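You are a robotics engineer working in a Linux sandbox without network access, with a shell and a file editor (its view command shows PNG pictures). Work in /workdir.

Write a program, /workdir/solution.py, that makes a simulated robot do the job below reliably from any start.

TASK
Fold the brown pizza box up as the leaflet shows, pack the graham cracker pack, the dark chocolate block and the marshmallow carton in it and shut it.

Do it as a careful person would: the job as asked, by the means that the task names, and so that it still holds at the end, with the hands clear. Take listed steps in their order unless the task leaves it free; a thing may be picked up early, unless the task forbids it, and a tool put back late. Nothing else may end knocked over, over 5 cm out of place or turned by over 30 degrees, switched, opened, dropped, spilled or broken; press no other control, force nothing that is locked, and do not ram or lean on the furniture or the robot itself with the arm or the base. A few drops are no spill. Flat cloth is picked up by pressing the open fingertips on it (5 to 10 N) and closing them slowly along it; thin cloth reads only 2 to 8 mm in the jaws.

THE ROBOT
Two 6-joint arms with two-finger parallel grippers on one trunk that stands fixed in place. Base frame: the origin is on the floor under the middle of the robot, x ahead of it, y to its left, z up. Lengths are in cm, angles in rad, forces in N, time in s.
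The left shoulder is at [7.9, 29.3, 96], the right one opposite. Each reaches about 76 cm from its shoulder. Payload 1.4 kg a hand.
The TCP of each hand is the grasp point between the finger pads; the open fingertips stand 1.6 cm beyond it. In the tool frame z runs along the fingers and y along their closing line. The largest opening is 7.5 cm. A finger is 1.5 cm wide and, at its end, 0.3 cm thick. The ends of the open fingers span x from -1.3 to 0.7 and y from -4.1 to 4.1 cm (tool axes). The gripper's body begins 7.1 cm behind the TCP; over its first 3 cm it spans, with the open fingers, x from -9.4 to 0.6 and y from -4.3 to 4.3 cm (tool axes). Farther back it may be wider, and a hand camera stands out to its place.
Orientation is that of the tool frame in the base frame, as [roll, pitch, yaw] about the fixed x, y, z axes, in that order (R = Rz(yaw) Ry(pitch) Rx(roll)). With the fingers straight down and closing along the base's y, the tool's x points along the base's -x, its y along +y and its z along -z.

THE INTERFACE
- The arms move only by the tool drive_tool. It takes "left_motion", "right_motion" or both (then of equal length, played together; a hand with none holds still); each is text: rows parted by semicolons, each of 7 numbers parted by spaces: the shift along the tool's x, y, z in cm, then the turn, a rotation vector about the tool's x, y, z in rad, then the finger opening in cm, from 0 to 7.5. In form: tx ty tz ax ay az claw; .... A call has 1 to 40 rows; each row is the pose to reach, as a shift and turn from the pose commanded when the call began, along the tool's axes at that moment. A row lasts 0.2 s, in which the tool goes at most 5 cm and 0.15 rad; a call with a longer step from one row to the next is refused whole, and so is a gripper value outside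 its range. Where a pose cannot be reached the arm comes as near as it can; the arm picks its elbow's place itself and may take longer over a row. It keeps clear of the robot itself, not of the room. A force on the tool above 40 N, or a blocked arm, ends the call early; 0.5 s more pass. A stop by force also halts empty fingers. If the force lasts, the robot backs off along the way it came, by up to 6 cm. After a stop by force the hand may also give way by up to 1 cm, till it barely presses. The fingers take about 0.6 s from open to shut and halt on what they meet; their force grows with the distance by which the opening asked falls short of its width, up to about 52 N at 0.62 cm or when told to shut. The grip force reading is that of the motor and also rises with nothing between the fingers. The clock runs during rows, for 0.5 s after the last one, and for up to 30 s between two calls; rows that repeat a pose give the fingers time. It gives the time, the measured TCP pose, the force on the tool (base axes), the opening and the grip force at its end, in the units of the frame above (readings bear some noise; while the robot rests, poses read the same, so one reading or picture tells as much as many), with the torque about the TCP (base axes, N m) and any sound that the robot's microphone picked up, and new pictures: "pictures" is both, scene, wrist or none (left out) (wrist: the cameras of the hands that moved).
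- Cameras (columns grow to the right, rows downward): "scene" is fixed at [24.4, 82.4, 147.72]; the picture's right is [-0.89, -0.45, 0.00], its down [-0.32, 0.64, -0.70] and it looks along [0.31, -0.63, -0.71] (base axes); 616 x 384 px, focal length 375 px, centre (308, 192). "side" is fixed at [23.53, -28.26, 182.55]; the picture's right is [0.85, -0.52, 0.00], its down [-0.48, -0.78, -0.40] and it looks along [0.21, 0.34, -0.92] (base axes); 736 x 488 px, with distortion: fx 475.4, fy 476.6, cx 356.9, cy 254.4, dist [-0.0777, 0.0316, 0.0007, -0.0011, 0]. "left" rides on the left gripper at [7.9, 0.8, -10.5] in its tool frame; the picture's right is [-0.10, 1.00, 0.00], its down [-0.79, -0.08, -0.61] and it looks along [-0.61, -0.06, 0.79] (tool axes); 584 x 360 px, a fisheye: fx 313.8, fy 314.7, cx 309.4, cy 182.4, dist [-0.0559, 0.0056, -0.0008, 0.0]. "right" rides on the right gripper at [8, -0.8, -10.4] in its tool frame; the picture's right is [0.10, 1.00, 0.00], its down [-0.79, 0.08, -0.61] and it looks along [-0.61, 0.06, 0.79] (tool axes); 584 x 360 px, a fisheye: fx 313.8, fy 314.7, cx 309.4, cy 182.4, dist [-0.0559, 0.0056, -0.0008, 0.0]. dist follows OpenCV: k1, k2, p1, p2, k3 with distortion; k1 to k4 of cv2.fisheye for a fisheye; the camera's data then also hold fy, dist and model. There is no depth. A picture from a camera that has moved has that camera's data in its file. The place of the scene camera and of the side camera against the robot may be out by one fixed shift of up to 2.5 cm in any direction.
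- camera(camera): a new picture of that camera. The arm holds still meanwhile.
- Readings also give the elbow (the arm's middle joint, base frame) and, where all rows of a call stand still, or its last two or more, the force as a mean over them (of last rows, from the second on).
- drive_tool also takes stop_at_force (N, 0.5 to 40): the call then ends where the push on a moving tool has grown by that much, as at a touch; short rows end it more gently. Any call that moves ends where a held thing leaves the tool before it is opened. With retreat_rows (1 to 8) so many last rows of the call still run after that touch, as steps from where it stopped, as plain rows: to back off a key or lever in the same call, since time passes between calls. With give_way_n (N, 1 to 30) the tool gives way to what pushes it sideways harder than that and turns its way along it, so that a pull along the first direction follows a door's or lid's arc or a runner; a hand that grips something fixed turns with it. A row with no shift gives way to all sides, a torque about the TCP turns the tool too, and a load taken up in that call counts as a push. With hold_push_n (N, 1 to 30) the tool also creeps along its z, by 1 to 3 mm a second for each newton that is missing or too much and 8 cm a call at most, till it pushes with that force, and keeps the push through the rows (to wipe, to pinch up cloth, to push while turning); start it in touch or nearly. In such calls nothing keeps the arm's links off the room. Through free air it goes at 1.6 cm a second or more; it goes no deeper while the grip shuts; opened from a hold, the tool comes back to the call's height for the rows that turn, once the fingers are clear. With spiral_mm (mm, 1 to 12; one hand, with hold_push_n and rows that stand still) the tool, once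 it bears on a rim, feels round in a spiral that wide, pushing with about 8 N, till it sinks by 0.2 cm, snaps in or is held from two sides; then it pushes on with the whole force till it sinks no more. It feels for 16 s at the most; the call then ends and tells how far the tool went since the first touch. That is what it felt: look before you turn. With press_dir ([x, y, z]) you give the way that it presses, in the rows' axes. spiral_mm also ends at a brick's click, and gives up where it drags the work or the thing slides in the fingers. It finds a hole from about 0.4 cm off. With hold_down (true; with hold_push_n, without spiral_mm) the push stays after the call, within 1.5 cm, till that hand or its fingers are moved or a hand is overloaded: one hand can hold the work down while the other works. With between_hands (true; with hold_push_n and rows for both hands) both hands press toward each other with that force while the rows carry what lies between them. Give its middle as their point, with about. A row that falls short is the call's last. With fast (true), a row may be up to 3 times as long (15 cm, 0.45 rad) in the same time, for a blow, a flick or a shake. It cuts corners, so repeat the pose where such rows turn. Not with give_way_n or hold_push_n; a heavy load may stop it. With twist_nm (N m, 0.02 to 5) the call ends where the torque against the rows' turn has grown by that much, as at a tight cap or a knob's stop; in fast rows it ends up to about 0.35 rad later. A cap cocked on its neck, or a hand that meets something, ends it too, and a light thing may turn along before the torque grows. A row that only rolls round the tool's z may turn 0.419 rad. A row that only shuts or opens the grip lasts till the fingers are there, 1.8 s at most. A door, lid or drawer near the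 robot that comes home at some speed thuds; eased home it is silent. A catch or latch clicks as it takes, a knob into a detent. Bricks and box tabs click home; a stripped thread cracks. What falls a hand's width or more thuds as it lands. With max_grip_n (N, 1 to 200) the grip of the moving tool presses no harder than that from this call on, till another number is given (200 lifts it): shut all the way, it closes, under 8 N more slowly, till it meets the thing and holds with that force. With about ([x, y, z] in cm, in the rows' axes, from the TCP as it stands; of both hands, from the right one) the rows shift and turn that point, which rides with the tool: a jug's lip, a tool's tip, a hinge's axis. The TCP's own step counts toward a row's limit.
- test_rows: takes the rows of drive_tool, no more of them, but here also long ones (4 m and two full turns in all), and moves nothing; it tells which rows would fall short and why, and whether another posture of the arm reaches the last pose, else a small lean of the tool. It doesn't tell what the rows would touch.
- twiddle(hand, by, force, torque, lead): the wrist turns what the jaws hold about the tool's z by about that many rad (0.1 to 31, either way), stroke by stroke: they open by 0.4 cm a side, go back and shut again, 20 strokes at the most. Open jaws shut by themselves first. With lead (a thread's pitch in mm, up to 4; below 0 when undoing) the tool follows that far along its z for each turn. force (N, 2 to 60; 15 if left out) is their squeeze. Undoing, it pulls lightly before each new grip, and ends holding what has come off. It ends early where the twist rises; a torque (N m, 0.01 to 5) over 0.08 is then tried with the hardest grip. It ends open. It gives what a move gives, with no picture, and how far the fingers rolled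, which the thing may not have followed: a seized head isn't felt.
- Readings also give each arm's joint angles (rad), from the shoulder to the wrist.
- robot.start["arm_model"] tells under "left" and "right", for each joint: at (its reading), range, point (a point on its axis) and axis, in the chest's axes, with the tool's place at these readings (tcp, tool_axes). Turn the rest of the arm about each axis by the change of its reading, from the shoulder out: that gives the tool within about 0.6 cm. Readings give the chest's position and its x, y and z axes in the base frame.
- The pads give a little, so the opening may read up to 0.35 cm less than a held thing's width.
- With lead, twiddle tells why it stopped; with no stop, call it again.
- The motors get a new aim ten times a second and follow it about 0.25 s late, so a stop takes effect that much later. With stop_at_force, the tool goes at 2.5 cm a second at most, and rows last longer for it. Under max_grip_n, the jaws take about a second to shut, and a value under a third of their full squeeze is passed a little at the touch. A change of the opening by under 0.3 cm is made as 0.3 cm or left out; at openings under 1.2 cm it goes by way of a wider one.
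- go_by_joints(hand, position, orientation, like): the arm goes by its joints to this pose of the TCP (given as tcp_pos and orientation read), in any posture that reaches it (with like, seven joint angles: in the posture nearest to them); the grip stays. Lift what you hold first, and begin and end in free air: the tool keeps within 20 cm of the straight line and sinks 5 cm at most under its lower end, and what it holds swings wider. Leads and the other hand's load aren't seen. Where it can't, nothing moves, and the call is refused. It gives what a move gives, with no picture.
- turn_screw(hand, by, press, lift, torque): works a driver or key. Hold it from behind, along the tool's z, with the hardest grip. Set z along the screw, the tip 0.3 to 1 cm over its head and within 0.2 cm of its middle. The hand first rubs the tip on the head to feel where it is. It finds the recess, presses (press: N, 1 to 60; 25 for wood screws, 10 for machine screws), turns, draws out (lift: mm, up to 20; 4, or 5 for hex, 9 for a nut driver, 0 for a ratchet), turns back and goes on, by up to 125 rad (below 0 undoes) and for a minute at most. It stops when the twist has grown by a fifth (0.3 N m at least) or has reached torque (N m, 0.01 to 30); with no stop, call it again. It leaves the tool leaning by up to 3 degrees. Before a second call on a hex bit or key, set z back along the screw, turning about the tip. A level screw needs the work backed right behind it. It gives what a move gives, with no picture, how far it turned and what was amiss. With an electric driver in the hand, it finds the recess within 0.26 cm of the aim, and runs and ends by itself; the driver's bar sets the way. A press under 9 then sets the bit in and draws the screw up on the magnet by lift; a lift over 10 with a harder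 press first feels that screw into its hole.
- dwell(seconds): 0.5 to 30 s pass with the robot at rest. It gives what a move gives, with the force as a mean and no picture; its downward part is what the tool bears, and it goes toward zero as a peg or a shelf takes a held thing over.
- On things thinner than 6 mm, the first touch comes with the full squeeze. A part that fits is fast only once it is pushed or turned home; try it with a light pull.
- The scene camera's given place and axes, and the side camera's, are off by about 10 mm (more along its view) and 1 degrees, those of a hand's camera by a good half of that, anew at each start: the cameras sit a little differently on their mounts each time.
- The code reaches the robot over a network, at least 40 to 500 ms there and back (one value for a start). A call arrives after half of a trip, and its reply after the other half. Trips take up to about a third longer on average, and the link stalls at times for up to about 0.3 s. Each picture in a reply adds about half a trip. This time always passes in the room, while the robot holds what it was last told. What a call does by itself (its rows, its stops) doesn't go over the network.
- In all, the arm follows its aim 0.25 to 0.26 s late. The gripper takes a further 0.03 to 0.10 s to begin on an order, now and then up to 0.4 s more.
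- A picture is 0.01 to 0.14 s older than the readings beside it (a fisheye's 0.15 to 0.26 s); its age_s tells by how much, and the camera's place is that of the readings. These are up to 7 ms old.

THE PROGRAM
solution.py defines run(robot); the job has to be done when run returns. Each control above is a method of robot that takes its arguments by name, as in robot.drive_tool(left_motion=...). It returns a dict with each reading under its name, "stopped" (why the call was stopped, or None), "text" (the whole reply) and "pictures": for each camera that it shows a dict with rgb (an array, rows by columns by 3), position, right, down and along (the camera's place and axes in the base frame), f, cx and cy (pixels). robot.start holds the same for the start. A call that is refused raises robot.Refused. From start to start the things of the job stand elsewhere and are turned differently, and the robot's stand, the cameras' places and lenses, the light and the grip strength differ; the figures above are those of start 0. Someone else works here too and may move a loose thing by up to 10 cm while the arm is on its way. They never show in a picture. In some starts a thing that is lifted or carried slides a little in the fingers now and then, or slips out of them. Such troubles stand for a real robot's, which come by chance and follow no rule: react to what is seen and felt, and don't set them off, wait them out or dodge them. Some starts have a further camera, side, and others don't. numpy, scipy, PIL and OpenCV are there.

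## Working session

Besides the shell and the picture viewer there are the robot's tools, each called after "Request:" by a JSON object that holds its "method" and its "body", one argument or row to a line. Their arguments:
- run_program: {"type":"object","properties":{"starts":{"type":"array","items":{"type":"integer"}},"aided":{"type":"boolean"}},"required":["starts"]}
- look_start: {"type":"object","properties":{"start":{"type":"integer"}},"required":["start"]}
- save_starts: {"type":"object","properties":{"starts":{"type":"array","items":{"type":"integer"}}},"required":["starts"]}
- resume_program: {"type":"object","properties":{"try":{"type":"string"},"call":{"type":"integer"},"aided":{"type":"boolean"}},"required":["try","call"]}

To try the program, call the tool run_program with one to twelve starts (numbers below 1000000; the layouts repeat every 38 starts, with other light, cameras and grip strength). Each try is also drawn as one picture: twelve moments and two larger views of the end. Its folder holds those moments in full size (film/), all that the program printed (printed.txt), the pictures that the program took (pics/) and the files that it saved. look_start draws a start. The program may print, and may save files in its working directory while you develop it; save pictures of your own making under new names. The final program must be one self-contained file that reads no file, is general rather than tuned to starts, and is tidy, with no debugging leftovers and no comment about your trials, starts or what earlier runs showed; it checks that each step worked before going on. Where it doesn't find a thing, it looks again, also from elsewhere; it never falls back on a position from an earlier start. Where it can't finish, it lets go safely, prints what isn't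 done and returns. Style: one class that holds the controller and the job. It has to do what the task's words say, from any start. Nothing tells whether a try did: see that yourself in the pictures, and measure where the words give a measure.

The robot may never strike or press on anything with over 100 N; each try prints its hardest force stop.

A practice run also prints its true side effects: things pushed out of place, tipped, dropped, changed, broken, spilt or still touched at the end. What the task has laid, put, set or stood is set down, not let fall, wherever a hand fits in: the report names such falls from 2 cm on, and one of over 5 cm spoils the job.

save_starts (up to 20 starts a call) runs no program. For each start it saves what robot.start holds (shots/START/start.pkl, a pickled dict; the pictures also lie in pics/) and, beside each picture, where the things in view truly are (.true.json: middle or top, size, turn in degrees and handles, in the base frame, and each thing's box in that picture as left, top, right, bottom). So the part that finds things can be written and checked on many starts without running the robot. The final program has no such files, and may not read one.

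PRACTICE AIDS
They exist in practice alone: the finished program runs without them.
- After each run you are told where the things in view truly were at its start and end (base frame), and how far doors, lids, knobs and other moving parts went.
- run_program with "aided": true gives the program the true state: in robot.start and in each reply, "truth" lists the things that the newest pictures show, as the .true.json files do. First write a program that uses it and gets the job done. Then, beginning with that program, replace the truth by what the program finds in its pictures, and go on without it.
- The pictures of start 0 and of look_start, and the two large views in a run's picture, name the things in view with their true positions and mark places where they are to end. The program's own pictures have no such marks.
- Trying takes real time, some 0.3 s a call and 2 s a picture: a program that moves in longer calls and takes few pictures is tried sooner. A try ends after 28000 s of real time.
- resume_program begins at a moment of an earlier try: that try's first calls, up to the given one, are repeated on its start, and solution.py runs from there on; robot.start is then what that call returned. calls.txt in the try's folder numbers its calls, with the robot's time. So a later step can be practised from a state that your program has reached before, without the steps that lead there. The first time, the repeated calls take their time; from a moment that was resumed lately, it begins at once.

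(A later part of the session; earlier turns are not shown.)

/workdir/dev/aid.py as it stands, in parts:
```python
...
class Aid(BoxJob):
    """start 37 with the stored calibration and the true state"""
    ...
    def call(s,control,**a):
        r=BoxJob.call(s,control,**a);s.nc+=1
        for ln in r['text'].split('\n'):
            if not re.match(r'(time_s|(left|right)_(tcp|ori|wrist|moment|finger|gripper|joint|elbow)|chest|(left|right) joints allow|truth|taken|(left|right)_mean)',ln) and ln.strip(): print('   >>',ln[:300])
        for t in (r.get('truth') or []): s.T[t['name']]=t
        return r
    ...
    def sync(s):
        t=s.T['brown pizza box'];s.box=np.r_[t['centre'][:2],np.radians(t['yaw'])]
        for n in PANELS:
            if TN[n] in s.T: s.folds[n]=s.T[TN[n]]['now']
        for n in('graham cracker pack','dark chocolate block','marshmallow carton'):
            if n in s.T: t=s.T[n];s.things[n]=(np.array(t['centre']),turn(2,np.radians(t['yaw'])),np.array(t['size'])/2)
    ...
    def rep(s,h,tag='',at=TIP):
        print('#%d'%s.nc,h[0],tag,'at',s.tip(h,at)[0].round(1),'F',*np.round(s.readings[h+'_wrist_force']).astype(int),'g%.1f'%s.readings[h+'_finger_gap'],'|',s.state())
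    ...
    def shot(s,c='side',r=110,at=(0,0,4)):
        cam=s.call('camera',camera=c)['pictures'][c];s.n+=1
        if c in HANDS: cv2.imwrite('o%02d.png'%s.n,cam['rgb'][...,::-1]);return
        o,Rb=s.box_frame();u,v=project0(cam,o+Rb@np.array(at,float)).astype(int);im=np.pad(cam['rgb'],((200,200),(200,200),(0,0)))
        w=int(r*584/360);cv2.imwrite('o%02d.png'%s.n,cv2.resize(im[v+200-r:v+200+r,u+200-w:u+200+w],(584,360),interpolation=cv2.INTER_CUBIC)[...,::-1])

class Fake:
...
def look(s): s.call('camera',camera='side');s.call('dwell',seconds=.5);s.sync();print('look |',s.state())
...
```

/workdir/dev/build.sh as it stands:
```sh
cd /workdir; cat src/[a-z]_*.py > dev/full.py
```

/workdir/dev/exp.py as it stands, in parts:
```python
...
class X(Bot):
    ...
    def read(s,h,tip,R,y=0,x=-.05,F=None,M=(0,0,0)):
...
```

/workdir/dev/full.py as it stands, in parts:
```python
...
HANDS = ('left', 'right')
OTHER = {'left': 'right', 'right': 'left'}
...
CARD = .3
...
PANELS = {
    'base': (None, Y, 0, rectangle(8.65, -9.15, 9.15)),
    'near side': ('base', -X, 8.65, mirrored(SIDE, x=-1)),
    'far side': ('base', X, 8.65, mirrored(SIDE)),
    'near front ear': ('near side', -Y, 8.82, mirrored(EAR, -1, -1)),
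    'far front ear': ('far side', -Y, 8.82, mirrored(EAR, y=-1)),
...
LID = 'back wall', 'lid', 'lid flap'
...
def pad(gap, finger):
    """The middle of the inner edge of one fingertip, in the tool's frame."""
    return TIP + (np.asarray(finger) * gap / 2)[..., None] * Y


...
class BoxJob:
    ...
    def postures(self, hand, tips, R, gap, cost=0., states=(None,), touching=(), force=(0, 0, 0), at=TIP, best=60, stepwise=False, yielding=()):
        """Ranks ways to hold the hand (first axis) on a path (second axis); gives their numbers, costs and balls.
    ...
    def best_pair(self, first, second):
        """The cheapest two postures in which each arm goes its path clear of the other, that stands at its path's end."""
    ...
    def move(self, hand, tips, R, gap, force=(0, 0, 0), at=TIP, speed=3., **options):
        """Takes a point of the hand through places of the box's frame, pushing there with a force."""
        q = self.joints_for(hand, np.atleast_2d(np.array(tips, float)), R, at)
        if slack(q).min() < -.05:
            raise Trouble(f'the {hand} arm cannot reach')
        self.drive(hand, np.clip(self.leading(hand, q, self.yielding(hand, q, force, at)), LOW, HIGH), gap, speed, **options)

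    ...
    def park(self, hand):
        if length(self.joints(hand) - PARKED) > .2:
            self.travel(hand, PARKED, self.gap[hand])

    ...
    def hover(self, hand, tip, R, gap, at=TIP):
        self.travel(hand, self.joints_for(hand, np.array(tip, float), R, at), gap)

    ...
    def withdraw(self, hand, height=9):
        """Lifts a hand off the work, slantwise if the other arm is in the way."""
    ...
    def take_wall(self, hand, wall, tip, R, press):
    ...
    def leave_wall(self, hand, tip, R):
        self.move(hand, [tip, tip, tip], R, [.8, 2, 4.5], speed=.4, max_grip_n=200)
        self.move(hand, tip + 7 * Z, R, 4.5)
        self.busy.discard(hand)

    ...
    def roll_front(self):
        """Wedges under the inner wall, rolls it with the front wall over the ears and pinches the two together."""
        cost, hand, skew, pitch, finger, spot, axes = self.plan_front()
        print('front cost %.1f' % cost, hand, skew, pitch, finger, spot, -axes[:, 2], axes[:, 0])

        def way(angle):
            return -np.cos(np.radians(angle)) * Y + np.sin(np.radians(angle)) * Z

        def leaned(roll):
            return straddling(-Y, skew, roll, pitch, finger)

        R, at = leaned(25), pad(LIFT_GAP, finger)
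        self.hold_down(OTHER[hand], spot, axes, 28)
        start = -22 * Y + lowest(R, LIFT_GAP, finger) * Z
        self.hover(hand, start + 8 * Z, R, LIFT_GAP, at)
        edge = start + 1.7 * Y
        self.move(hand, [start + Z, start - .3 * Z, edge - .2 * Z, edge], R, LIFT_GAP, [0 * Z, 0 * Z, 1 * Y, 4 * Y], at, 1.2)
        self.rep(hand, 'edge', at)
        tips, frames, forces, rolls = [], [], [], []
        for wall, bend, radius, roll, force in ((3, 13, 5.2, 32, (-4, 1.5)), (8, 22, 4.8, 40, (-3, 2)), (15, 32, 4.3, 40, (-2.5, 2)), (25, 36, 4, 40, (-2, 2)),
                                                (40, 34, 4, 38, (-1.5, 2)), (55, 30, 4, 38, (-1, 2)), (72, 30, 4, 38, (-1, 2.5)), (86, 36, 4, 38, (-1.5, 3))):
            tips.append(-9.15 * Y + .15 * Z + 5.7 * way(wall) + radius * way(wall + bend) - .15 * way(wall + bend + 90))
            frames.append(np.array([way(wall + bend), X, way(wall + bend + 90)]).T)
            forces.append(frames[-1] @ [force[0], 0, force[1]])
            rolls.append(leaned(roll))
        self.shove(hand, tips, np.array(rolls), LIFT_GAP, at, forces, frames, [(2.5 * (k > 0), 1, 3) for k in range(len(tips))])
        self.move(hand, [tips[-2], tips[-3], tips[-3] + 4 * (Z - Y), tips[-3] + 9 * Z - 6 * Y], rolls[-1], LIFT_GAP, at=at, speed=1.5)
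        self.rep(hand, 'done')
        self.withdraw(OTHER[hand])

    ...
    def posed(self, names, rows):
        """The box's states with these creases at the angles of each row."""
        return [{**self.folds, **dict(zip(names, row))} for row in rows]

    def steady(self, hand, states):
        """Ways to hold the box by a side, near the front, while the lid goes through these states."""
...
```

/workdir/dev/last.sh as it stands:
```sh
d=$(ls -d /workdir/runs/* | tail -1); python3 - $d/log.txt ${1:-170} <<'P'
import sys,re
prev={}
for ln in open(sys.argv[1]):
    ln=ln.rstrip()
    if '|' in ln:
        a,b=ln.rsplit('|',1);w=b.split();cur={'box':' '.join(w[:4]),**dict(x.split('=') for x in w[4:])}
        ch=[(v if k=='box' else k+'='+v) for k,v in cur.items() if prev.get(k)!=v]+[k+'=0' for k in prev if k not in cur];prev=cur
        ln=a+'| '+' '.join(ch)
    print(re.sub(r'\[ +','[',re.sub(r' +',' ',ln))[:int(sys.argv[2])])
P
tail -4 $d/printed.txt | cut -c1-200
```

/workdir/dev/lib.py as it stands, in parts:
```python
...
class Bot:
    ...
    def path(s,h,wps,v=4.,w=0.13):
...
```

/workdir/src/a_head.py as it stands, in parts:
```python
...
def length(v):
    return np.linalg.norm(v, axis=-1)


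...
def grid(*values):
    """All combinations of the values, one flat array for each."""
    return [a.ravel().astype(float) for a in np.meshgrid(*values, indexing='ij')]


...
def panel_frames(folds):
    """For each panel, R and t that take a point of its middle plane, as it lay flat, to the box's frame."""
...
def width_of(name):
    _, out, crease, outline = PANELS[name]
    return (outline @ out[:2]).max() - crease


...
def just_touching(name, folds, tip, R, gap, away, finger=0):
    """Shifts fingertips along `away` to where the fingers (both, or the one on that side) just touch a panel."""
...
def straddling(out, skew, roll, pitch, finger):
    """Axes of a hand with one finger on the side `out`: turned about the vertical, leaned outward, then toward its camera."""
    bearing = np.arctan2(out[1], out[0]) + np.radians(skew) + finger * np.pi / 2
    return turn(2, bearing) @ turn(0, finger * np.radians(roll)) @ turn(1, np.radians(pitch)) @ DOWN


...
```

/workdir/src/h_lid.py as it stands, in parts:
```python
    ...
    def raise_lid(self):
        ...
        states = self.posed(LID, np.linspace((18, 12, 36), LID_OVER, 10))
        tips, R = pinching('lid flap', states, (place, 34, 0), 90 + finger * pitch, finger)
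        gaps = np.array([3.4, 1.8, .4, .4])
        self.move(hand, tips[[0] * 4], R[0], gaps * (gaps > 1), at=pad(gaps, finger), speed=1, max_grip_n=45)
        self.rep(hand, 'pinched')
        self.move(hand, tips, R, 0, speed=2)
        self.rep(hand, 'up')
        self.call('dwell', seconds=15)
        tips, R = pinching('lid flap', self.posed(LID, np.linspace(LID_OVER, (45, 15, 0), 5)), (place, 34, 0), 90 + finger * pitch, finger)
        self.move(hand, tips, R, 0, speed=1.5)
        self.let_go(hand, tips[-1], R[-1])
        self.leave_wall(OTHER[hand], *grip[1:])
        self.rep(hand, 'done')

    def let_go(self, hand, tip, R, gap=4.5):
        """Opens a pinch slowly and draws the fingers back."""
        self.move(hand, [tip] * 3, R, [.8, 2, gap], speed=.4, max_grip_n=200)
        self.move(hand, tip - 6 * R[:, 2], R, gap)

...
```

```bash
cd /workdir; bash dev/last.sh
```

```text
start | 38.1 9.2 y-3 t0 ns=89 fs=89 nfe=90 ffe=90 nbe=87 fbe=86 fw=90 wt=81 iw=98 lf=16
look | 
lid cost 3.8 left -3.0 0.0 10.0 1.0 ('far side', array([8.75, -5. , 3. ]))
#247 r gripped at [9. -5. 3.] F 1 1 0 g0.2 | 38.4 9.2 y-3 t1
#250 l edge at [-3.3 35.7 0.3] F 1 5 -2 g5.0 | lf=19
#256 l pinched at [-3. 29.5 12.4] F 0 -3 0 g0.2 | bw=18 l=15 lf=33
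#257 l up at [-3. 1.4 22.5] F -7 7 -4 g0.2 | 38.3 9.1 y-2 t0 fbe=90 bw=90 l=24 lf=-22
    ~~~~~~~~~^^^^^^^^^^^^^^^^^^^^^^^^^^^^^^^^^
  File "/workdir/dev/full.py", line 504, in move
    raise Trouble(f'the {hand} arm cannot reach')
full.Trouble: the left arm cannot reach
```

```bash
cd /workdir; sed -i 's/np.linspace(LID_OVER, (45, 15, 0), 5)/np.linspace(LID_OVER, (45, 15, 22), 5)/' src/h_lid.py; sed -i 's/self.move(hand, tip - 6 \* R\[:, 2\], R, gap)/self.move(hand, tip - 5 * R[:, 2], R, gap)/' src/h_lid.py; bash dev/build.sh
```

```text
(no output)
```

Request:
{"method": "resume_program", "body": {
  "try": "064_start37",
  "call": 241,
  "aided": true
}}

```text
start 37: the program ran to its end; ended at 896 s after 83 calls; force stops 0; side effects: none; picture: runs/067_start37/film.png
truly, at the start (base frame, cm): brown pizza box middle [46.6, 2.2, 74.1], turned 2.0 degrees; graham cracker pack middle [22.1, -27.0, 75.1], turned -92.0 degrees; brown pizza box inside top [46.6, 2.4, 74.3], turned 2.0 degrees; dark chocolate block middle [40.6, -22.0, 74.8], turned -162.0 degrees; marshmallow carton middle [40.9, -37.2, 75.3], turned -142.0 degrees; brown pizza box left side middle [35.2, 1.8, 74.1], turned to -0.0 degrees (shut 90.0, open 0.0); brown pizza box left front ear middle [35.6, -9.9, 74.1], turned to -0.0 degrees (shut 90.0, open 0.0); brown pizza box left back ear middle [34.9, 13.6, 74.1], turned to 0.0 degrees (shut 90.0, open 0.0); brown pizza box front wall middle [47.0, -9.7, 74.1], turned to -0.0 degrees (shut 90.0, open 0.0); brown pizza box wall top middle [47.1, -12.8, 74.1], turned to -0.0 degrees (shut 90.0, open 0.0); brown pizza box inner wall middle [47.2, -15.9, 74.1], turned to -0.0 degrees (shut 90.0, open 0.0); brown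 pizza box back wall middle [46.3, 14.1, 74.1], turned to -0.0 degrees (shut 90.0, open 0.0); brown pizza box left lid wing middle [35.6, 25.5, 74.1], turned to 0.0 degrees (shut 90.0, open 0.0); brown pizza box right side middle [58.1, 2.5, 74.1], turned to -0.0 degrees (shut 90.0, open 0.0); brown pizza box right front ear middle [58.4, -9.2, 74.1], turned to -0.0 degrees (shut 90.0, open 0.0); brown pizza box lid middle [46.0, 25.5, 74.1], turned to 0.0 degrees (shut 90.0, open 0.0)
truly, at the end (base frame, cm): brown pizza box middle [45.3, 4.8, 74.1], turned 31.0 degrees; graham cracker pack middle [22.1, -27.0, 75.1], turned -92.0 degrees; brown pizza box inside top [45.2, 4.9, 74.3], turned 31.0 degrees; dark chocolate block middle [40.6, -22.1, 74.8], turned -164.0 degrees; marshmallow carton middle [40.9, -37.2, 75.3], turned -142.0 degrees; brown pizza box lid flap middle [30.5, 29.8, 86.9], turned to 66.4 degrees (shut 90.0, open 0.0); brown pizza box right lid wing middle [41.6, 27.1, 82.4], turned to 90.1 degrees (shut 90.0, open 0.0); brown pizza box lid middle [34.2, 23.6, 80.4], turned to 9.1 degrees (shut 90.0, open 0.0); brown pizza box left lid wing middle [27.5, 18.7, 82.4], turned to 90.2 degrees (shut 90.0, open 0.0); brown pizza box back wall middle [39.3, 14.9, 75.1], turned to 20.5 degrees (shut 90.0, open 0.0); brown pizza box right back ear middle [45.7, 15.5, 77.0], turned to 86.2 degrees (shut 90.0, open 0.0); brown pizza box left back ear middle [35.8, 9.5, 77.0], turned to 87.2 degrees (shut 90.0, open 0.0)
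truly, parts that move: brown pizza box left side turns from 90 (shut) to 0 (open) degrees: -0 at the start, -0 to 89.7 on the way, 88.6 at the end; brown pizza box left front ear turns from 90 (shut) to 0 (open) degrees: -0 at the start, -0 to -0 on the way, -0 at the end; brown pizza box left back ear turns from 90 (shut) to 0 (open) degrees: 0 at the start, 0 to 87.4 on the way, 87.2 at the end; brown pizza box front wall turns from 90 (shut) to 0 (open) degrees: -0 at the start, -0 to 89.6 on the way, 89.6 at the end; brown pizza box wall top turns from 90 (shut) to 0 (open) degrees: -0 at the start, -0 to 80.8 on the way, 80.8 at the end; brown pizza box inner wall turns from 90 (shut) to 0 (open) degrees: -0 at the start, -0 to 98.4 on the way, 98.4 at the end; brown pizza box back wall turns from 90 (shut) to 0 (open) degrees: -0 at the start, -0 to 90.5 on the way, 20.5 at the end; brown pizza box left lid wing turns from 90 (shut) to 0 (open) degrees: 0 at the start, 0 to 150.9 on the way, 90.2 at the end
```

```bash
cd /workdir; bash dev/last.sh
```

```text
start | 38.1 9.2 y-3 t0 ns=89 fs=89 nfe=90 ffe=90 nbe=87 fbe=86 fw=90 wt=81 iw=98 lf=16
look | 
lid cost 3.8 left -3.0 0.0 10.0 1.0 ('far side', array([8.75, -5. , 3. ]))
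#247 r gripped at [8.9 -5. 2.9] F 0 1 0 g0.2 | 38.4 9.1 y-3 t1
#250 l edge at [-3.3 35.7 0.3] F 2 4 -1 g5.0 | lf=19
#256 l pinched at [-2.8 29.5 12.5] F -1 -2 0 g0.2 | 38.4 9.2 y-3 t1 bw=18 l=15 lf=33
#257 l up at [-3. 1.3 22.5] F -1 4 -2 g0.2 | 38.3 9.1 y-2 t0 fbe=90 bw=90 l=25 lf=-23
#263 l done at [-3.9 22.6 25.6] F 1 0 0 g4.5 | 38.0 8.5 y-6 t0 fbe=86 bw=37 l=9 lf=2
look | 
shift 0.005279734928603447 right 0.0 90.0 0.0
#269 r gripped at [-8.7 0. 2.9] F -5 -8 1 g1.3 | 
#270 r moved at [1.6 -7.1 3. ] F -2 -2 1 g0.3 | 46.1 6.2 y35 t0 ns=90
#271 r left at [-9.4 -0. 9.5] F -4 -3 -1 g4.5 | 
look | 
near wing twist 30.1 left 90.0 -1.0 [array([37., 9., 30.]), array([35., 5., 156.])] ('near side', array([-8.75, -3. , 3. ]))
#276 r gripped at [-8.6 -2.9 3.1] F 5 4 0 g0.2 | 46.3 6.3 y35 t1 ns=89
#279 l around at [-11.7 22.9 13.3] F -3 2 -2 g6.5 | 
#280 l pinched at [-11.3 22. 14.1] F -1 1 -1 g0.2 | 46.2 6.3 y35 t0 ns=88 l=8 nW=29
#281 l over at [-5.2 23.1 12.9] F -1 4 2 g0.2 | 46.3 6.3 y35 t0 bw=30 l=10 nW=151 lf=-20
#282 l held at [-5.2 23.2 12.9] F -2 2 3 g0.2 | 46.3 6.2 y35 t0
#287 l done at [-7.9 23.8 19. ] F 1 0 0 g3.0 | 45.8 5.7 y34 t0 ns=89 bw=36 l=9 nW=90 lf=-3
look | 
far wing twist 0.3 left 90.0 1.0 [array([36., 9., 0.]), array([65., 10., 156.])] ('near side', array([-8.75, -3. , 3. ]))
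#293 r gripped at [-8.7 -3. 3. ] F 1 0 2 g0.2 | 45.9 5.8 y34 t1
#296 l around at [11.7 22.8 13.1] F 4 3 0 g6.5 | 46.0 5.8 y34 t1
#297 l pinched at [11.6 22.9 12.9] F 0 0 1 g0.2 | 
#298 l over at [5.4 13.5 18.2] F 0 -1 -2 g0.2 | 46.2 5.7 y32 t1 fbe=87 bw=61 l=13 fW=150 lf=-22
#299 l held at [5.4 13.6 18.1] F 2 0 -2 g0.2 | 46.2 5.7 y32 t2 fW=151
#304 l done at [7.8 24.3 18.7] F 1 0 -1 g3.0 | 45.5 5.2 y32 t0 ns=90 fbe=86 bw=35 l=9 fW=90 lf=-4
look | 
lid flap twist 0.4 left 110.0 1.0 [array([35., 9., -4.]), array([15., 5., 118.])] ('near side', array([-8.75, -3. , 3. ]))
#310 r gripped at [-8.7 -3. 3.2] F 1 1 1 g0.2 | 45.7 5.2 y32 t1 ns=89
#313 l around at [-0.1 27.7 16.7] F -4 0 0 g6.5 | lf=-3
#314 l pinched at [-0. 27.7 16.6] F 0 0 0 g0.2 | bw=34 lf=-2
#315 l over at [-0. 29.3 9.2] F 1 -1 1 g0.2 | 45.7 5.2 y32 t0 ns=88 bw=13 l=10 lf=115
#316 l held at [-0. 29.4 9.2] F -1 0 1 g0.2 | 45.7 5.1 y31 t0
#321 l done at [-1.8 23.6 21.6] F -2 1 -1 g3.0 | 45.3 4.8 y31 t0 ns=89 bw=20 l=9 lf=66
```

View /workdir/runs/067_start37/o01.png

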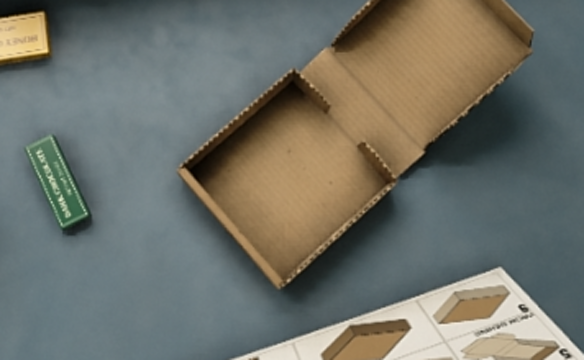

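```bash
cd /workdir; cat > src/j_shut.py <<'P'

    def lid_stages(self):
        """States of the closing lid, with how far from its hinge it is pushed, and the opening of the pushing hand."""
        first = np.array([self.folds[name] for name in LID[:2]])
        stages = np.array([(45, 20, 14.5, 2), (65, 28, 12, 3), (82, 33, 9.5, 5), (89, 44, 7, 6.5), (90, 56, 5, 6.5)], float)
        stages = np.r_[[(*first, np.interp(first.sum(), [60, 150], [15, 8]), 2)], stages[(stages[:, :2].sum(1) > first.sum() + 12) | (stages[:, 0] == 90)]]
        return self.posed(LID[:2], stages), stages[:, 2], stages[:, 3]

    @staticmethod
    def on_face(name, folds, place, reach):
        """A point on the outer face of a panel of the lid, so far from its crease, and the way into that face."""
        Rp, tp = panel_frames(folds)[name]
        return tp + Rp @ (place, PANELS[name][2] + reach, -CARD / 2), Rp[:, 2]

    def plan_shut(self):
        states, reaches, gaps = self.lid_stages()
        place, skew, roll, pitch, finger = grid((0, -3, 3), (-15, 0, 15), (22, 30), range(-30, 41, 10), (1, -1))
        R = straddling(Y, skew, roll, pitch, finger)
        tips = np.array([self.on_face('lid', folds, 0, reach)[0] for folds, reach in zip(states, reaches)]) + Y + place[:, None, None] * X
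        cost = (pitch / 25) ** 2 + (skew / 15) ** 2 + (place / 4) ** 2 + ((roll - 30) / 12) ** 2
        place2, skew2, pitch2, finger2 = grid((0, -3, 3), (-10, 0, 10), range(-20, 31, 5), (1, -1))
        axes = np.stack([straddling(-Y, skew2, lean, pitch2, finger2) for lean in (35, 35, 15)], 1)
        spots = place2[:, None, None] * X + [(0, -3, 17), (0, -3.5, 9), (0, -4, 5.8)]
        cost2 = (pitch2 / 15) ** 2 + (skew2 / 8) ** 2 + (place2 / 4) ** 2
        options = []
        for hand in HANDS:
            behind = self.postures(hand, tips, R, gaps, cost, states, LID, at=pad(gaps, -finger[:, None]), stepwise=True)
            ahead = self.postures(OTHER[hand], spots, axes, 6, cost2, states[-1:], PANELS, at=pad(6, -finger2)[:, None])
            total, i, j = self.best_pair((behind[0], behind[1], behind[2][:, -1:]), ahead)
            if i is not None:
                early = max(1, len(states) - 2)
                k = list(behind[0]).index(i)
                holding, _, grip = self.best_pair(([i], np.zeros(1), behind[2][k:k + 1, :early]), self.steady(OTHER[hand], states[:early]))
                options.append((total + holding, hand, (place[i], R[i], finger[i]), (place2[j], skew2[j], pitch2[j], finger2[j]), grip, (total, skew[i], roll[i], pitch[i])))
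        return min(options, key=lambda option: option[0], default=(np.inf,))

    def shut_lid(self):
        """One hand pushes the lid over and then backs the box; the other folds the flap in and presses the lid home."""
        cost, hand, (place, R, finger), ahead, grip, info = self.plan_shut()
        print('shut %.1f' % cost, hand, place, finger, np.array(info), np.array(ahead), grip[:2])
        states, reaches, gaps = self.lid_stages()
        spots, ways = zip(*(self.on_face('lid', folds, place, reach) for folds, reach in zip(states, reaches)))
        tips = np.array([just_touching('lid', folds, spot, R, gap, -way, -finger) for folds, spot, way, gap in zip(states, spots, ways, gaps)])
        forces = np.array([way * max(0, .35 * (folds['lid'] - 10)) / reach for folds, way, reach in zip(states, ways, reaches)])
        at, early = pad(gaps, -finger), max(1, len(states) - 2)
        self.take_wall(OTHER[hand], *grip, 10)
        self.hover(hand, tips[0] + 2.5 * Y - 6 * R[:, 2], R, gaps[0], at[0])
        self.move(hand, tips[0] + 2.5 * Y, R, gaps[0], at=at[0])
        for k in range(len(states)):
            if k == early:
                self.leave_wall(OTHER[hand], *grip[1:])
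                self.busy.add(hand)
                self.park(OTHER[hand])
            self.move(hand, [tips[k]] * 2, R, gaps[k], forces[k], at[k], 1.2)
            self.rep(hand, str(tips[k].round(1)), at[k])
        self.folds.update(states[-1])
        self.ahead = ahead

    def tuck_flap(self, hand, place, skew, pitch, finger):
        """Straddles the lid's front edge, folds the flap in with the outer finger and leads it down into the box."""
        # the lid's crease and the flap's, how far from the edge the inner and the outer finger lie, the push on the lid and on the flap
        stages = np.array([(48, self.folds['lid flap'] - 25, 3, 4.2, 0, 0), (60, self.folds['lid flap'] - 15, 3, 3.8, .7, 0), (66, 85, 3.5, 3.4, 1, 2),
                           (68, 112, 4, 3.4, 1, 4), (73, 110, 4, 3.4, 1.5, 4), (78, 104, 4, 3.4, 1.5, 4)])
        for lid, flap, inner, outer, press, push in stages:
            folds = {**self.folds, 'lid': lid, 'lid flap': flap}
            (top, down), (face, back) = self.on_face('lid', folds, place, width_of('lid') - inner), self.on_face('lid flap', folds, place, outer)
            gap, R = min(7.5, length(top - face)), straddling(-Y, skew, np.degrees(np.arctan2(*(top - face)[:0:-1])), pitch, finger)
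            if not press:
                self.hover(hand, top - 3 * R[:, 2], R, gap, pad(gap, -finger))
            self.move(hand, [face] * 2, R, gap, press * down + push * back, pad(gap, finger), .8)
            self.rep(hand, '%s %.0f' % (face.round(1), np.degrees(np.arctan2(*(top - face)[:0:-1]))), pad(gap, finger))
        R = straddling(-Y, skew, 15, pitch, finger)
        self.move(hand, [top] * 2, R, 7.5, -2 * Z, pad(7.5, -finger), 1)
        self.rep(hand, 'open', pad(7.5, -finger))
        top[2] = 5.8
        self.move(hand, [top] * 2, R, 7.5, -8 * Z, pad(7.5, -finger), 1)
        self.rep(hand, 'home', pad(7.5, -finger))
        self.call('dwell', seconds=20)
        self.withdraw(OTHER[hand], 14)
        self.withdraw(hand, 14)
        self.rep(hand, 'done')
P
bash dev/build.sh; tail -3 runs/067_start37/calls.txt | cut -c1-100
cat > dev/t31.py <<'P'
import sys;sys.path.insert(0,'/workdir/dev')
from aid import *
import os,time;os.chdir('/tmp')
so=sys.stdout;b=Aid(Fake(),324,'067_start37');sys.stdout=so;b.sync()
for n in list(b.things):
    if n!='leaflet': del b.things[n]
print(b.folds)
for x in (38,45,50):
  for y in (-5,5,13):
    out=[]
    for yaw in (-.3,0,.3,.55):
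      b.box=np.array([x,y,yaw],float);r=b.plan_shut()
      out.append('%5.1f/%5.1f'%(min(99,r[0]),min(99,r[-1][0]) if len(r)>1 else 99))
    print(x,y,' | '.join(out))
P
python3 dev/t31.py
```

```text
322 891.3 s drive_tool
323 895.7 s drive_tool
324 896.0 s camera
{'base': 0.0, 'near side': 88.6, 'far side': 88.7, 'near front ear': 89.6, 'far front ear': 89.7, 'near back ear': 87.2, 'far back ear': 86.2, 'front wall': 89.6, 'wall top': 80.8, 'inner wall': 98.4, 'back wall': 20.5, 'lid': 9.1, 'near wing': 90.2, 'far wing': 90.1, 'lid flap': 66.4}
38 -5  34.4/ 30.4 |  34.4/ 30.4 |  34.8/ 30.8 |  37.1/ 30.8
38 5  34.9/ 30.8 |  34.4/ 30.4 |  34.8/ 30.8 |  35.2/ 31.2
38 13  34.9/ 30.9 |  34.4/ 30.4 |  34.9/ 30.9 |  36.1/ 32.1
45 -5  34.9/ 30.9 |  34.4/ 30.4 |  34.8/ 30.7 |  57.4/ 32.3
45 5  35.4/ 31.4 |  34.4/ 30.4 |  34.8/ 30.7 |  36.8/ 32.8
45 13  36.3/ 32.3 |  34.8/ 30.8 |  36.0/ 32.0 |  37.4/ 33.4
50 -5  36.1/ 32.1 |  34.8/ 30.7 |  35.8/ 31.8 |  58.7/ 33.6
50 5  36.3/ 32.3 |  34.8/ 30.7 |  36.2/ 32.2 |  37.6/ 33.6
50 13  38.4/ 34.4 |  36.7/ 32.7 |  36.9/ 32.9 |  40.3/ 36.2
```

```bash
cd /workdir; cat > dev/t32.py <<'P'
import sys;sys.path.insert(0,'/workdir/dev')
from aid import *
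import os,time;os.chdir('/tmp')
so=sys.stdout;b=Aid(Fake(),324,'067_start37');sys.stdout=so;b.sync()
o=b.postures
def p(hand,*a,**k):
    r=o(hand,*a,**k);print(hand,r[1][:3]);return r
b.postures=p
print(b.plan_shut())
P
python3 dev/t32.py | cut -c1-200
```

```text
left [0.56 0.61 0.72]
right [32.23 32.5  32.69]
right [ 4.01 25.07 25.82]
right []
right []
left []
(np.float64(36.80078060095773), 'left', (np.float64(3.0), array([[-1.  ,  0.  , -0.  ],
       [ 0.  ,  0.87, -0.5 ],
       [ 0.  , -0.5 , -0.87]]), np.float64(1.0)), (np.float64(0.0), np.float64(0.0), np.float64(15.0), np.float64(-1.0)), ('near side', array([-8.75, -5.  ,  3.  ]), array([[ 0.02, -1.  ,  0.02],
       [-0.71, -0.  ,  0.71],
       [-0.71, -0.03, -0.71]])), (np.float64(32.792692900488696), np.float64(0.0), np.float64(30.0), np.float64(0.0)))
```

```bash
cd /workdir; python3 - <<'P'
s=open('src/j_shut.py').read()
s=s.replace("cost2, states[-1:], PANELS, at=pad(6, -finger2)[:, None])","cost2, self.posed(LID[:2], [(90, 56), (90, 76), (90, 90)]), PANELS, at=pad(6, -finger2)[:, None], stepwise=True)")
open('src/j_shut.py','w').write(s)
P
bash dev/build.sh; python3 dev/t31.py
cat > solution.py <<'P'
import sys
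sys.path.insert(0,'/workdir/dev')
from aid import *
def run(robot):
    b=Aid(robot,324,'067_start37');b.look();b.shut_lid()
    b.look();b.shot('scene',70);b.tuck_flap('right',*b.ahead)
    b.park('left');b.park('right');b.look();b.shot('scene',70)
P
```

```text
{'base': 0.0, 'near side': 88.6, 'far side': 88.7, 'near front ear': 89.6, 'far front ear': 89.7, 'near back ear': 87.2, 'far back ear': 86.2, 'front wall': 89.6, 'wall top': 80.8, 'inner wall': 98.4, 'back wall': 20.5, 'lid': 9.1, 'near wing': 90.2, 'far wing': 90.1, 'lid flap': 66.4}
38 -5   4.2/  0.2 |   4.2/  0.2 |   4.6/  0.6 |   7.0/  0.7
38 5   4.6/  0.6 |   4.2/  0.2 |   4.6/  0.6 |   4.7/  0.7
38 13   4.7/  0.7 |   4.2/  0.2 |   4.6/  0.6 |   5.0/  1.0
45 -5   4.6/  0.6 |   4.2/  0.2 |   4.6/  0.6 |  26.7/  1.6
45 5   5.2/  1.2 |   4.2/  0.2 |   4.3/  0.3 |   5.6/  1.6
45 13   6.0/  2.0 |   4.3/  0.3 |   4.9/  0.9 |   6.2/  2.2
50 -5   5.9/  1.9 |   4.6/  0.6 |   5.7/  1.7 |  28.8/  3.7
50 5   6.0/  2.0 |   4.4/  0.4 |   5.7/  1.7 |   7.7/  3.7
50 13   7.9/  3.9 |   5.6/  1.6 |   5.7/  1.7 |   7.5/  3.5
```

Request:
{"method": "resume_program", "body": {
  "try": "067_start37",
  "call": 324,
  "aided": true
}}

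```text
start 37: the program crashed; ended at 943 s after 21 calls; force stops 0; side effects: snack box lid is still touched; picture: runs/068_start37/film.png
truly, at the start (base frame, cm): brown pizza box middle [46.6, 2.2, 74.1], turned 2.0 degrees; graham cracker pack middle [22.1, -27.0, 75.1], turned -92.0 degrees; brown pizza box inside top [46.6, 2.4, 74.3], turned 2.0 degrees; dark chocolate block middle [40.6, -22.0, 74.8], turned -162.0 degrees; marshmallow carton middle [40.9, -37.2, 75.3], turned -142.0 degrees; brown pizza box left side middle [35.2, 1.8, 74.1], turned to -0.0 degrees (shut 90.0, open 0.0); brown pizza box left front ear middle [35.6, -9.9, 74.1], turned to -0.0 degrees (shut 90.0, open 0.0); brown pizza box left back ear middle [34.9, 13.6, 74.1], turned to 0.0 degrees (shut 90.0, open 0.0); brown pizza box front wall middle [47.0, -9.7, 74.1], turned to -0.0 degrees (shut 90.0, open 0.0); brown pizza box wall top middle [47.1, -12.8, 74.1], turned to -0.0 degrees (shut 90.0, open 0.0); brown pizza box inner wall middle [47.2, -15.9, 74.1], turned to -0.0 degrees (shut 90.0, open 0.0); brown pizza box back wall middle [46.3, 14.1, 74.1], turned to -0.0 degrees (shut 90.0, open 0.0); brown pizza box left lid wing middle [35.6, 25.5, 74.1], turned to 0.0 degrees (shut 90.0, open 0.0); brown pizza box right side middle [58.1, 2.5, 74.1], turned to -0.0 degrees (shut 90.0, open 0.0); brown pizza box right front ear middle [58.4, -9.2, 74.1], turned to -0.0 degrees (shut 90.0, open 0.0); brown pizza box lid middle [46.0, 25.5, 74.1], turned to 0.0 degrees (shut 90.0, open 0.0)
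truly, at the end (base frame, cm): brown pizza box middle [49.9, -4.6, 74.1], turned 24.0 degrees; graham cracker pack middle [22.1, -27.0, 75.1], turned -92.0 degrees; brown pizza box inside top [49.8, -4.5, 74.3], turned 24.0 degrees; dark chocolate block middle [40.6, -22.1, 74.8], turned -164.0 degrees; marshmallow carton middle [40.9, -37.2, 75.3], turned -142.0 degrees; brown pizza box lid middle [43.6, 9.6, 86.7], turned to 13.7 degrees (shut 90.0, open 0.0); brown pizza box back wall middle [45.5, 5.2, 76.4], turned to 54.4 degrees (shut 90.0, open 0.0); brown pizza box right lid wing middle [51.8, 11.2, 87.8], turned to 90.0 degrees (shut 90.0, open 0.0); brown pizza box right back ear middle [51.5, 5.9, 77.0], turned to 86.6 degrees (shut 90.0, open 0.0); brown pizza box left lid wing middle [36.8, 4.6, 87.8], turned to 90.1 degrees (shut 90.0, open 0.0); brown pizza box left back ear middle [41.0, 1.2, 77.0], turned to 87.1 degrees (shut 90.0, open 0.0); brown pizza box lid flap middle [42.9, 11.1, 96.3], turned to 66.2 degrees (shut 90.0, open 0.0); brown pizza box right side middle [57.8, -1.1, 76.9], turned to 88.7 degrees (shut 90.0, open 0.0); brown pizza box left side middle [41.9, -8.2, 76.9], turned to 88.7 degrees (shut 90.0, open 0.0); brown pizza box inner wall middle [53.3, -12.4, 77.0], turned to 98.4 degrees (shut 90.0, open 0.0); brown pizza box wall top middle [53.4, -12.7, 79.7], turned to 80.8 degrees (shut 90.0, open 0.0)
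truly, parts that move: brown pizza box left side turns from 90 (shut) to 0 (open) degrees: -0 at the start, -0 to 89.7 on the way, 88.7 at the end; brown pizza box left front ear turns from 90 (shut) to 0 (open) degrees: -0 at the start, -0 to -0 on the way, -0 at the end; brown pizza box left back ear turns from 90 (shut) to 0 (open) degrees: 0 at the start, 0 to 89.6 on the way, 87.1 at the end; brown pizza box front wall turns from 90 (shut) to 0 (open) degrees: -0 at the start, -0 to 89.6 on the way, 89.6 at the end; brown pizza box wall top turns from 90 (shut) to 0 (open) degrees: -0 at the start, -0 to 80.8 on the way, 80.8 at the end; brown pizza box inner wall turns from 90 (shut) to 0 (open) degrees: -0 at the start, -0 to 98.4 on the way, 98.4 at the end; brown pizza box back wall turns from 90 (shut) to 0 (open) degrees: -0 at the start, -0 to 90.5 on the way, 54.4 at the end; brown pizza box left lid wing turns from 90 (shut) to 0 (open) degrees: 0 at the start, 0 to 150.9 on the way, 90.1 at the end
Traceback (most recent call last):
  File "solution.py", line 6, in run
    b.look();b.shot('scene',70);b.tuck_flap('right',*b.ahead)
                                ~~~~~~~~~~~^^^^^^^^^^^^^^^^^^
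  File "/workdir/dev/full.py", line 1129, in tuck_flap
    self.move(hand, [face] * 2, R, gap, press * down + push * back, pad(gap, finger), .8)
    ~~~~~~~~~^^^^^^^^^^^^^^^^^^^^^^^^^^^^^^^^^^^^^^^^^^^^^^^^^^^^^^^^^^^^^^^^^^^^^^^^^^^^
  File "/workdir/dev/full.py", line 504, in move
    raise Trouble(f'the {hand} arm cannot reach')
full.Trouble: the right arm cannot reach
```

```bash
cd /workdir; bash dev/last.sh
```

```text
start | 45.3 4.8 y31 t0 ns=89 fs=89 nfe=90 ffe=90 nbe=87 fbe=86 fw=90 wt=81 iw=98 bw=20 l=9 nW=90 fW=90 lf=66
look | 
shut 5.6 left 3.0 1.0 [1.57 0. 30. 0. ] [-3. 0. 10. -1.] ('near side', array([-8.75, -5. , 3. ]))
#329 r gripped at [-8.5 -4.9 3.4] F 2 0 1 g0.2 | 45.7 4.9 y31 t1
#333 l [3. 28.7 7.1] at [2.8 28.7 7.2] F 2 4 -1 g1.9 | 
#334 l [3. 20. 16.8] at [2.9 20.1 16.7] F 0 0 -1 g1.9 | bw=49 l=13
#335 l [3. 11.3 17.1] at [2.8 11.2 17.3] F -2 2 1 g3.0 | nbe=88 fbe=88 bw=72 l=17
#336 l [3. 6.2 14.4] at [2.9 6.4 14.5] F -2 1 0 g5.0 | nbe=90 fbe=90 bw=89 l=20
#340 l [3. 4.7 10.9] at [3. 4.4 11. ] F -2 1 1 g6.5 | 49.7 -4.2 y24 t0 nbe=87 fbe=87 bw=59 l=14
#341 l [3. 5.1 8.6] at [3. 4.9 8.3] F 0 1 2 g6.5 | bw=56
look | 49.7 -4.3 y24 t0
    ~~~~~~~~~^^^^^^^^^^^^^^^^^^^^^^^^^^^^^^^^^^^^^^^^^^^^^^^^^^^^^^^^^^^^^^^^^^^^^^^^^^^^
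  File "/workdir/dev/full.py", line 504, in move
    raise Trouble(f'the {hand} arm cannot reach')
full.Trouble: the right arm cannot reach
```

```bash
cd /workdir; python3 - <<'P'
s=open('src/j_shut.py').read()
s=s.replace("[(45, 20, 14.5, 2), (65, 28, 12, 3), (82, 33, 9.5, 5), (89, 44, 7, 6.5), (90, 56, 5, 6.5)]","[(48, 13, 15, 2), (72, 17, 13.5, 3), (89, 22, 11.5, 4), (89.5, 38, 9, 6), (89.8, 50, 6.8, 6.5), (90, 59, 5.1, 6.5)]")
a=s.index("    def plan_shut");b=s.index("    def tuck_flap")
s=s[:a]+'''    def plan_shut(self):
        states, reaches, gaps = self.lid_stages()
        skew, pitch, finger = grid((-15, 0, 15), range(-30, 41, 10), (1, -1))
        R = np.stack([straddling(Y, skew, roll, pitch, finger) for roll in np.interp(reaches, [5, 14], [41, 28])], 1)
        tips = np.array([self.on_face('lid', folds, 0, reach)[0] for folds, reach in zip(states, reaches)]) + Y
        ways = skews, pitches, fingers = grid((-10, 0, 10), range(-20, 31, 5), (1, -1))
        axes = np.stack([straddling(-Y, skews, roll, pitches, fingers) for roll in (15, 35, 50, 40)], 1)
        spots, widths = [(0, -4, 5.8), (0, -3.5, 9), (0, -3, 17), (0, -9.7, 3.5)], np.array([7.5, 5, 6, 0])
        options = []
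        for hand in HANDS:
            behind = self.postures(hand, tips, R, gaps, (pitch / 25) ** 2 + (skew / 15) ** 2, states, LID, at=pad(gaps, -finger[:, None]), stepwise=True)
            ahead = self.postures(OTHER[hand], spots, axes, widths, (pitches / 15) ** 2 + (skews / 8) ** 2, self.posed(LID[:2], [(90, lid) for lid in (90, 76, 56, 56)]),
                                  PANELS, at=pad(widths, -fingers[:, None]), stepwise=True)
            total, i, j = self.best_pair(behind, ahead)
            if i is not None:
                options.append((total, hand, R[i], finger[i], [way[j] for way in ways]))
        return min(options, key=lambda option: option[0], default=(np.inf,))

    def shut_lid(self):
        """One hand pushes the lid over and then backs the box; the other stops it from sliding and tucks the flap in."""
        cost, hand, R, finger, ahead = self.plan_shut()
        print('shut %.1f' % cost, hand, finger, np.array(ahead))
        states, reaches, gaps = self.lid_stages()
        spots, ways = zip(*(self.on_face('lid', folds, 0, reach) for folds, reach in zip(states, reaches)))
        tips = np.array([just_touching('lid', folds, spot, A, gap, -way, -finger) for folds, spot, A, way, gap in zip(states, spots, R, ways, gaps)])
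        forces = np.array([way * max(0, .3 * (folds['lid'] - 10)) / reach for folds, way, reach in zip(states, ways, reaches)])
        at, other, stop, axes = pad(gaps, -finger), OTHER[hand], np.array([0, -9.7, 3.5]), straddling(-Y, ahead[0], 40, *ahead[1:])
        self.hover(other, stop - 2 * Y + 5 * Z, axes, 0)
        self.move(other, [stop - 2 * Y, stop], axes, 0, speed=1.5)
        self.busy.add(other)
        self.hover(hand, tips[0] + 2.5 * Y - 6 * R[0, :, 2], R[0], gaps[0], at[0])
        self.move(hand, tips[0] + 2.5 * Y, R[0], gaps[0], at=at[0])
        for k in range(len(states)):
            self.move(hand, [tips[k]] * 2, R[k], gaps[k], forces[k], at[k], 1.2)
            self.rep(hand, str(tips[k].round(1)), at[k])
        self.rep(hand, 'rear', pad(gaps[-1], finger))
        self.folds.update(states[-1])
        self.busy = {hand}
        self.move(other, stop - 4 * Y + 2 * Z, axes, 0)
        self.ahead = ahead

'''+s[b:].replace("hand, place, skew, pitch, finger","hand, skew, pitch, finger").replace("folds, place, ","folds, 0, ")
open('src/j_shut.py','w').write(s)
P
bash dev/build.sh; sed -i "s/out.append(.*/out.append('%5.1f'%min(99,r[0]))/" dev/t31.py; python3 dev/t31.py | tail -9
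```

```text
38 -5   1.2 |   1.2 |   1.8 |   1.8
38 5   1.7 |   1.2 |   1.8 |   1.8
38 13   1.7 |   1.2 |   1.8 |   1.8
45 -5   1.7 |   1.2 |   1.2 |   3.2
45 5   2.5 |   1.2 |   1.2 |   4.1
45 13   3.0 |   1.2 |   1.2 |   3.6
50 -5   4.0 |   1.2 |   2.4 |   5.1
50 5   4.3 |   1.2 |   3.0 |   8.2
50 13   4.9 |   1.7 |   2.9 |   6.7
```

Request:
{"method": "resume_program", "body": {
  "try": "067_start37",
  "call": 324,
  "aided": true
}}

```text
start 37: the program ran to its end; ended at 980 s after 34 calls; force stops 0; side effects: none; picture: runs/069_start37/film.png
truly, at the start (base frame, cm): brown pizza box middle [46.6, 2.2, 74.1], turned 2.0 degrees; graham cracker pack middle [22.1, -27.0, 75.1], turned -92.0 degrees; brown pizza box inside top [46.6, 2.4, 74.3], turned 2.0 degrees; dark chocolate block middle [40.6, -22.0, 74.8], turned -162.0 degrees; marshmallow carton middle [40.9, -37.2, 75.3], turned -142.0 degrees; brown pizza box left side middle [35.2, 1.8, 74.1], turned to -0.0 degrees (shut 90.0, open 0.0); brown pizza box left front ear middle [35.6, -9.9, 74.1], turned to -0.0 degrees (shut 90.0, open 0.0); brown pizza box left back ear middle [34.9, 13.6, 74.1], turned to 0.0 degrees (shut 90.0, open 0.0); brown pizza box front wall middle [47.0, -9.7, 74.1], turned to -0.0 degrees (shut 90.0, open 0.0); brown pizza box wall top middle [47.1, -12.8, 74.1], turned to -0.0 degrees (shut 90.0, open 0.0); brown pizza box inner wall middle [47.2, -15.9, 74.1], turned to -0.0 degrees (shut 90.0, open 0.0); brown pizza box back wall middle [46.3, 14.1, 74.1], turned to -0.0 degrees (shut 90.0, open 0.0); brown pizza box left lid wing middle [35.6, 25.5, 74.1], turned to 0.0 degrees (shut 90.0, open 0.0); brown pizza box right side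 middle [58.1, 2.5, 74.1], turned to -0.0 degrees (shut 90.0, open 0.0); brown pizza box right front ear middle [58.4, -9.2, 74.1], turned to -0.0 degrees (shut 90.0, open 0.0); brown pizza box lid middle [46.0, 25.5, 74.1], turned to 0.0 degrees (shut 90.0, open 0.0)
truly, at the end (base frame, cm): brown pizza box middle [44.7, 5.4, 74.1], turned 26.0 degrees; graham cracker pack middle [22.1, -27.0, 75.1], turned -92.0 degrees; brown pizza box inside top [44.6, 5.5, 74.3], turned 26.0 degrees; dark chocolate block middle [40.6, -22.1, 74.8], turned -164.0 degrees; marshmallow carton middle [40.9, -37.2, 75.3], turned -142.0 degrees; brown pizza box lid flap middle [40.9, 13.2, 96.1], turned to 66.8 degrees (shut 90.0, open 0.0); brown pizza box lid middle [39.5, 16.0, 86.8], turned to 48.6 degrees (shut 90.0, open 0.0); brown pizza box right lid wing middle [47.8, 17.7, 86.9], turned to 89.8 degrees (shut 90.0, open 0.0); brown pizza box left lid wing middle [33.1, 10.5, 86.9], turned to 89.9 degrees (shut 90.0, open 0.0); brown pizza box back wall middle [39.9, 15.2, 76.2], turned to 47.9 degrees (shut 90.0, open 0.0); brown pizza box right back ear middle [45.9, 16.0, 77.0], turned to 86.6 degrees (shut 90.0, open 0.0); brown pizza box left back ear middle [35.6, 10.9, 77.0], turned to 87.3 degrees (shut 90.0, open 0.0)
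truly, parts that move: brown pizza box left side turns from 90 (shut) to 0 (open) degrees: -0 at the start, -0 to 88.7 on the way, 88.7 at the end; brown pizza box left front ear turns from 90 (shut) to 0 (open) degrees: -0 at the start, -0 to 89.9 on the way, 89.7 at the end; brown pizza box left back ear turns from 90 (shut) to 0 (open) degrees: 0 at the start, 0 to 90 on the way, 87.3 at the end; brown pizza box front wall turns from 90 (shut) to 0 (open) degrees: -0 at the start, -0 to 89.6 on the way, 89.6 at the end; brown pizza box wall top turns from 90 (shut) to 0 (open) degrees: -0 at the start, -0 to 80.8 on the way, 80.8 at the end; brown pizza box inner wall turns from 90 (shut) to 0 (open) degrees: -0 at the start, -0 to 98.4 on the way, 98.4 at the end; brown pizza box back wall turns from 90 (shut) to 0 (open) degrees: -0 at the start, -0 to 90.4 on the way, 47.9 at the end; brown pizza box left lid wing turns from 90 (shut) to 0 (open) degrees: 0 at the start, 0 to 90.2 on the way, 89.9 at the end
```

```bash
cd /workdir; bash dev/last.sh
```

```text
start | 45.3 4.8 y31 t0 ns=89 fs=89 nfe=90 ffe=90 nbe=87 fbe=86 fw=90 wt=81 iw=98 bw=20 l=9 nW=90 fW=90 lf=66
look | 
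shut 4.2 left 1.0 [-10. 20. -1.]
#331 l [0. 28.8 7. ] at [-0.1 28.7 7.1] F -2 2 1 g1.9 | 45.3 4.7 y31 t0
#332 l [0. 21. 16.9] at [-0.2 21.1 16.7] F 0 1 -2 g1.9 | 45.4 4.6 y31 t1 l=12
#333 l [0. 11.5 18.9] at [-0.3 11.6 18.8] F 0 0 -1 g3.0 | 45.5 4.5 y30 t0 l=18
#334 l [0. 5.5 16.5] at [-0.1 5.7 16.6] F -2 1 0 g4.0 | 45.5 4.6 y30 t0 bw=88 l=20
#335 l [0. 3.9 13. ] at [0.1 3.6 13.8] F 0 2 2 g6.0 | nbe=90 fbe=90 bw=90 l=33
#336 l [0. 4.1 10.2] at [0.1 3.5 10.9] F -1 0 3 g6.6 | 45.5 4.5 y30 t0 l=45
#337 l [0. 4.9 8.4] at [0.2 4.3 9.2] F 1 0 2 g6.6 | l=52
#337 l rear at [0.3 9.1 4.8] F 1 0 2 g6.6 | 
look | 
#343 r [0. -8. 17.3] -17 at [0.2 -8. 17.6] F 4 4 1 g6.9 | 
#344 r [0. -9.5 13. ] -1 at [0.3 -9.6 13. ] F -2 0 0 g6.3 | 45.5 4.4 y30 t0 l=60
#345 r [0. -8.5 9.7] 18 at [-0.4 -8.1 9. ] F 2 0 0 g5.4 | 45.0 4.9 y29 t0 l=70 lf=80
#346 r [0. -7.1 8.6] 28 at [-0.4 -6.2 8.4] F -4 -6 2 g4.5 | 44.9 5.0 y29 t0 nbe=89 fbe=89 bw=86 l=75 lf=108
#347 r [0. -7.4 7.2] 32 at [-0.4 -6.5 7.4] F 0 -1 2 g4.5 | 44.9 5.0 y30 t0 l=79
#348 r [0. -7.9 5.7] 35 at [-0.5 -6.7 5.9] F 0 -1 1 g4.8 | 44.9 5.1 y30 t0 bw=87 l=83 lf=104
#349 r open at [-0.3 -3.6 8.3] F -2 0 2 g7.5 | 46.1 2.4 y26 t0 l=81 lf=93
#350 r home at [-0.3 -3.6 8.1] F -3 0 16 g7.5 | l=83 lf=92
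#353 r done at [-0.6 -1.6 13.7] F -4 -4 -1 g7.5 | 44.6 6.0 y25 t0 bw=85 l=67 lf=72
look | 44.7 5.4 y26 t0 nbe=87 fbe=87 bw=48 l=49 lf=67
```

```bash
cd /workdir; python3 - <<'P'
s=open('src/j_shut.py').read()
s=s.replace("""        R = straddling(-Y, skew, 15, pitch, finger)
        self.move(hand, [top] * 2, R, 7.5, -2 * Z, pad(7.5, -finger), 1)
""","""        R, gaps = straddling(-Y, skew, 12, pitch, finger), np.array([gap, gap, 7.5, 7.5])
        self.move(hand, [top] * 4, R, gaps, -2 * Z, pad(gaps, -finger), 1)
""")
s=s.replace("(68, 112, 4, 3.4, 1, 4), (73, 110, 4, 3.4, 1.5, 4), (78, 104, 4, 3.4, 1.5, 4)","(68, 110, 4, 3.4, 1, 3), (73, 107, 4, 3.4, 1, 3), (77, 102, 4, 3.2, 1, 2.5)")
s=s.replace("""        self.withdraw(OTHER[hand], 14)
        self.withdraw(hand, 14)
""","""        self.withdraw(OTHER[hand], 14)
        self.rep(hand, 'home', pad(7.5, -finger))
        for z in (6, 6.5, 7, 8):
            top[2] = z
            self.move(hand, [top] * 2, R, 7.5, 0 * Z, pad(7.5, -finger), .5)
            self.rep(hand, 'up', pad(7.5, -finger))
        self.withdraw(hand, 14)
""")
open('src/j_shut.py','w').write(s)
P
bash dev/build.sh
cat > solution.py <<'P'
import sys
sys.path.insert(0,'/workdir/dev')
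from aid import *
def run(robot):
    b=Aid(robot,340,'069_start37');b.busy={'left'}
    b.look();b.tuck_flap('right',-10,20,-1)
    b.park('left');b.park('right');b.look();b.shot('scene',70)
P
sed -n 336,345p runs/069_start37/calls.txt
```

```text
336 920.8 s drive_tool
337 922.4 s drive_tool
338 923.5 s drive_tool
339 923.8 s camera
340 925.2 s dwell
341 925.4 s camera
342 928.9 s drive_tool
343 931.2 s drive_tool
344 933.3 s drive_tool
345 936.2 s drive_tool
```

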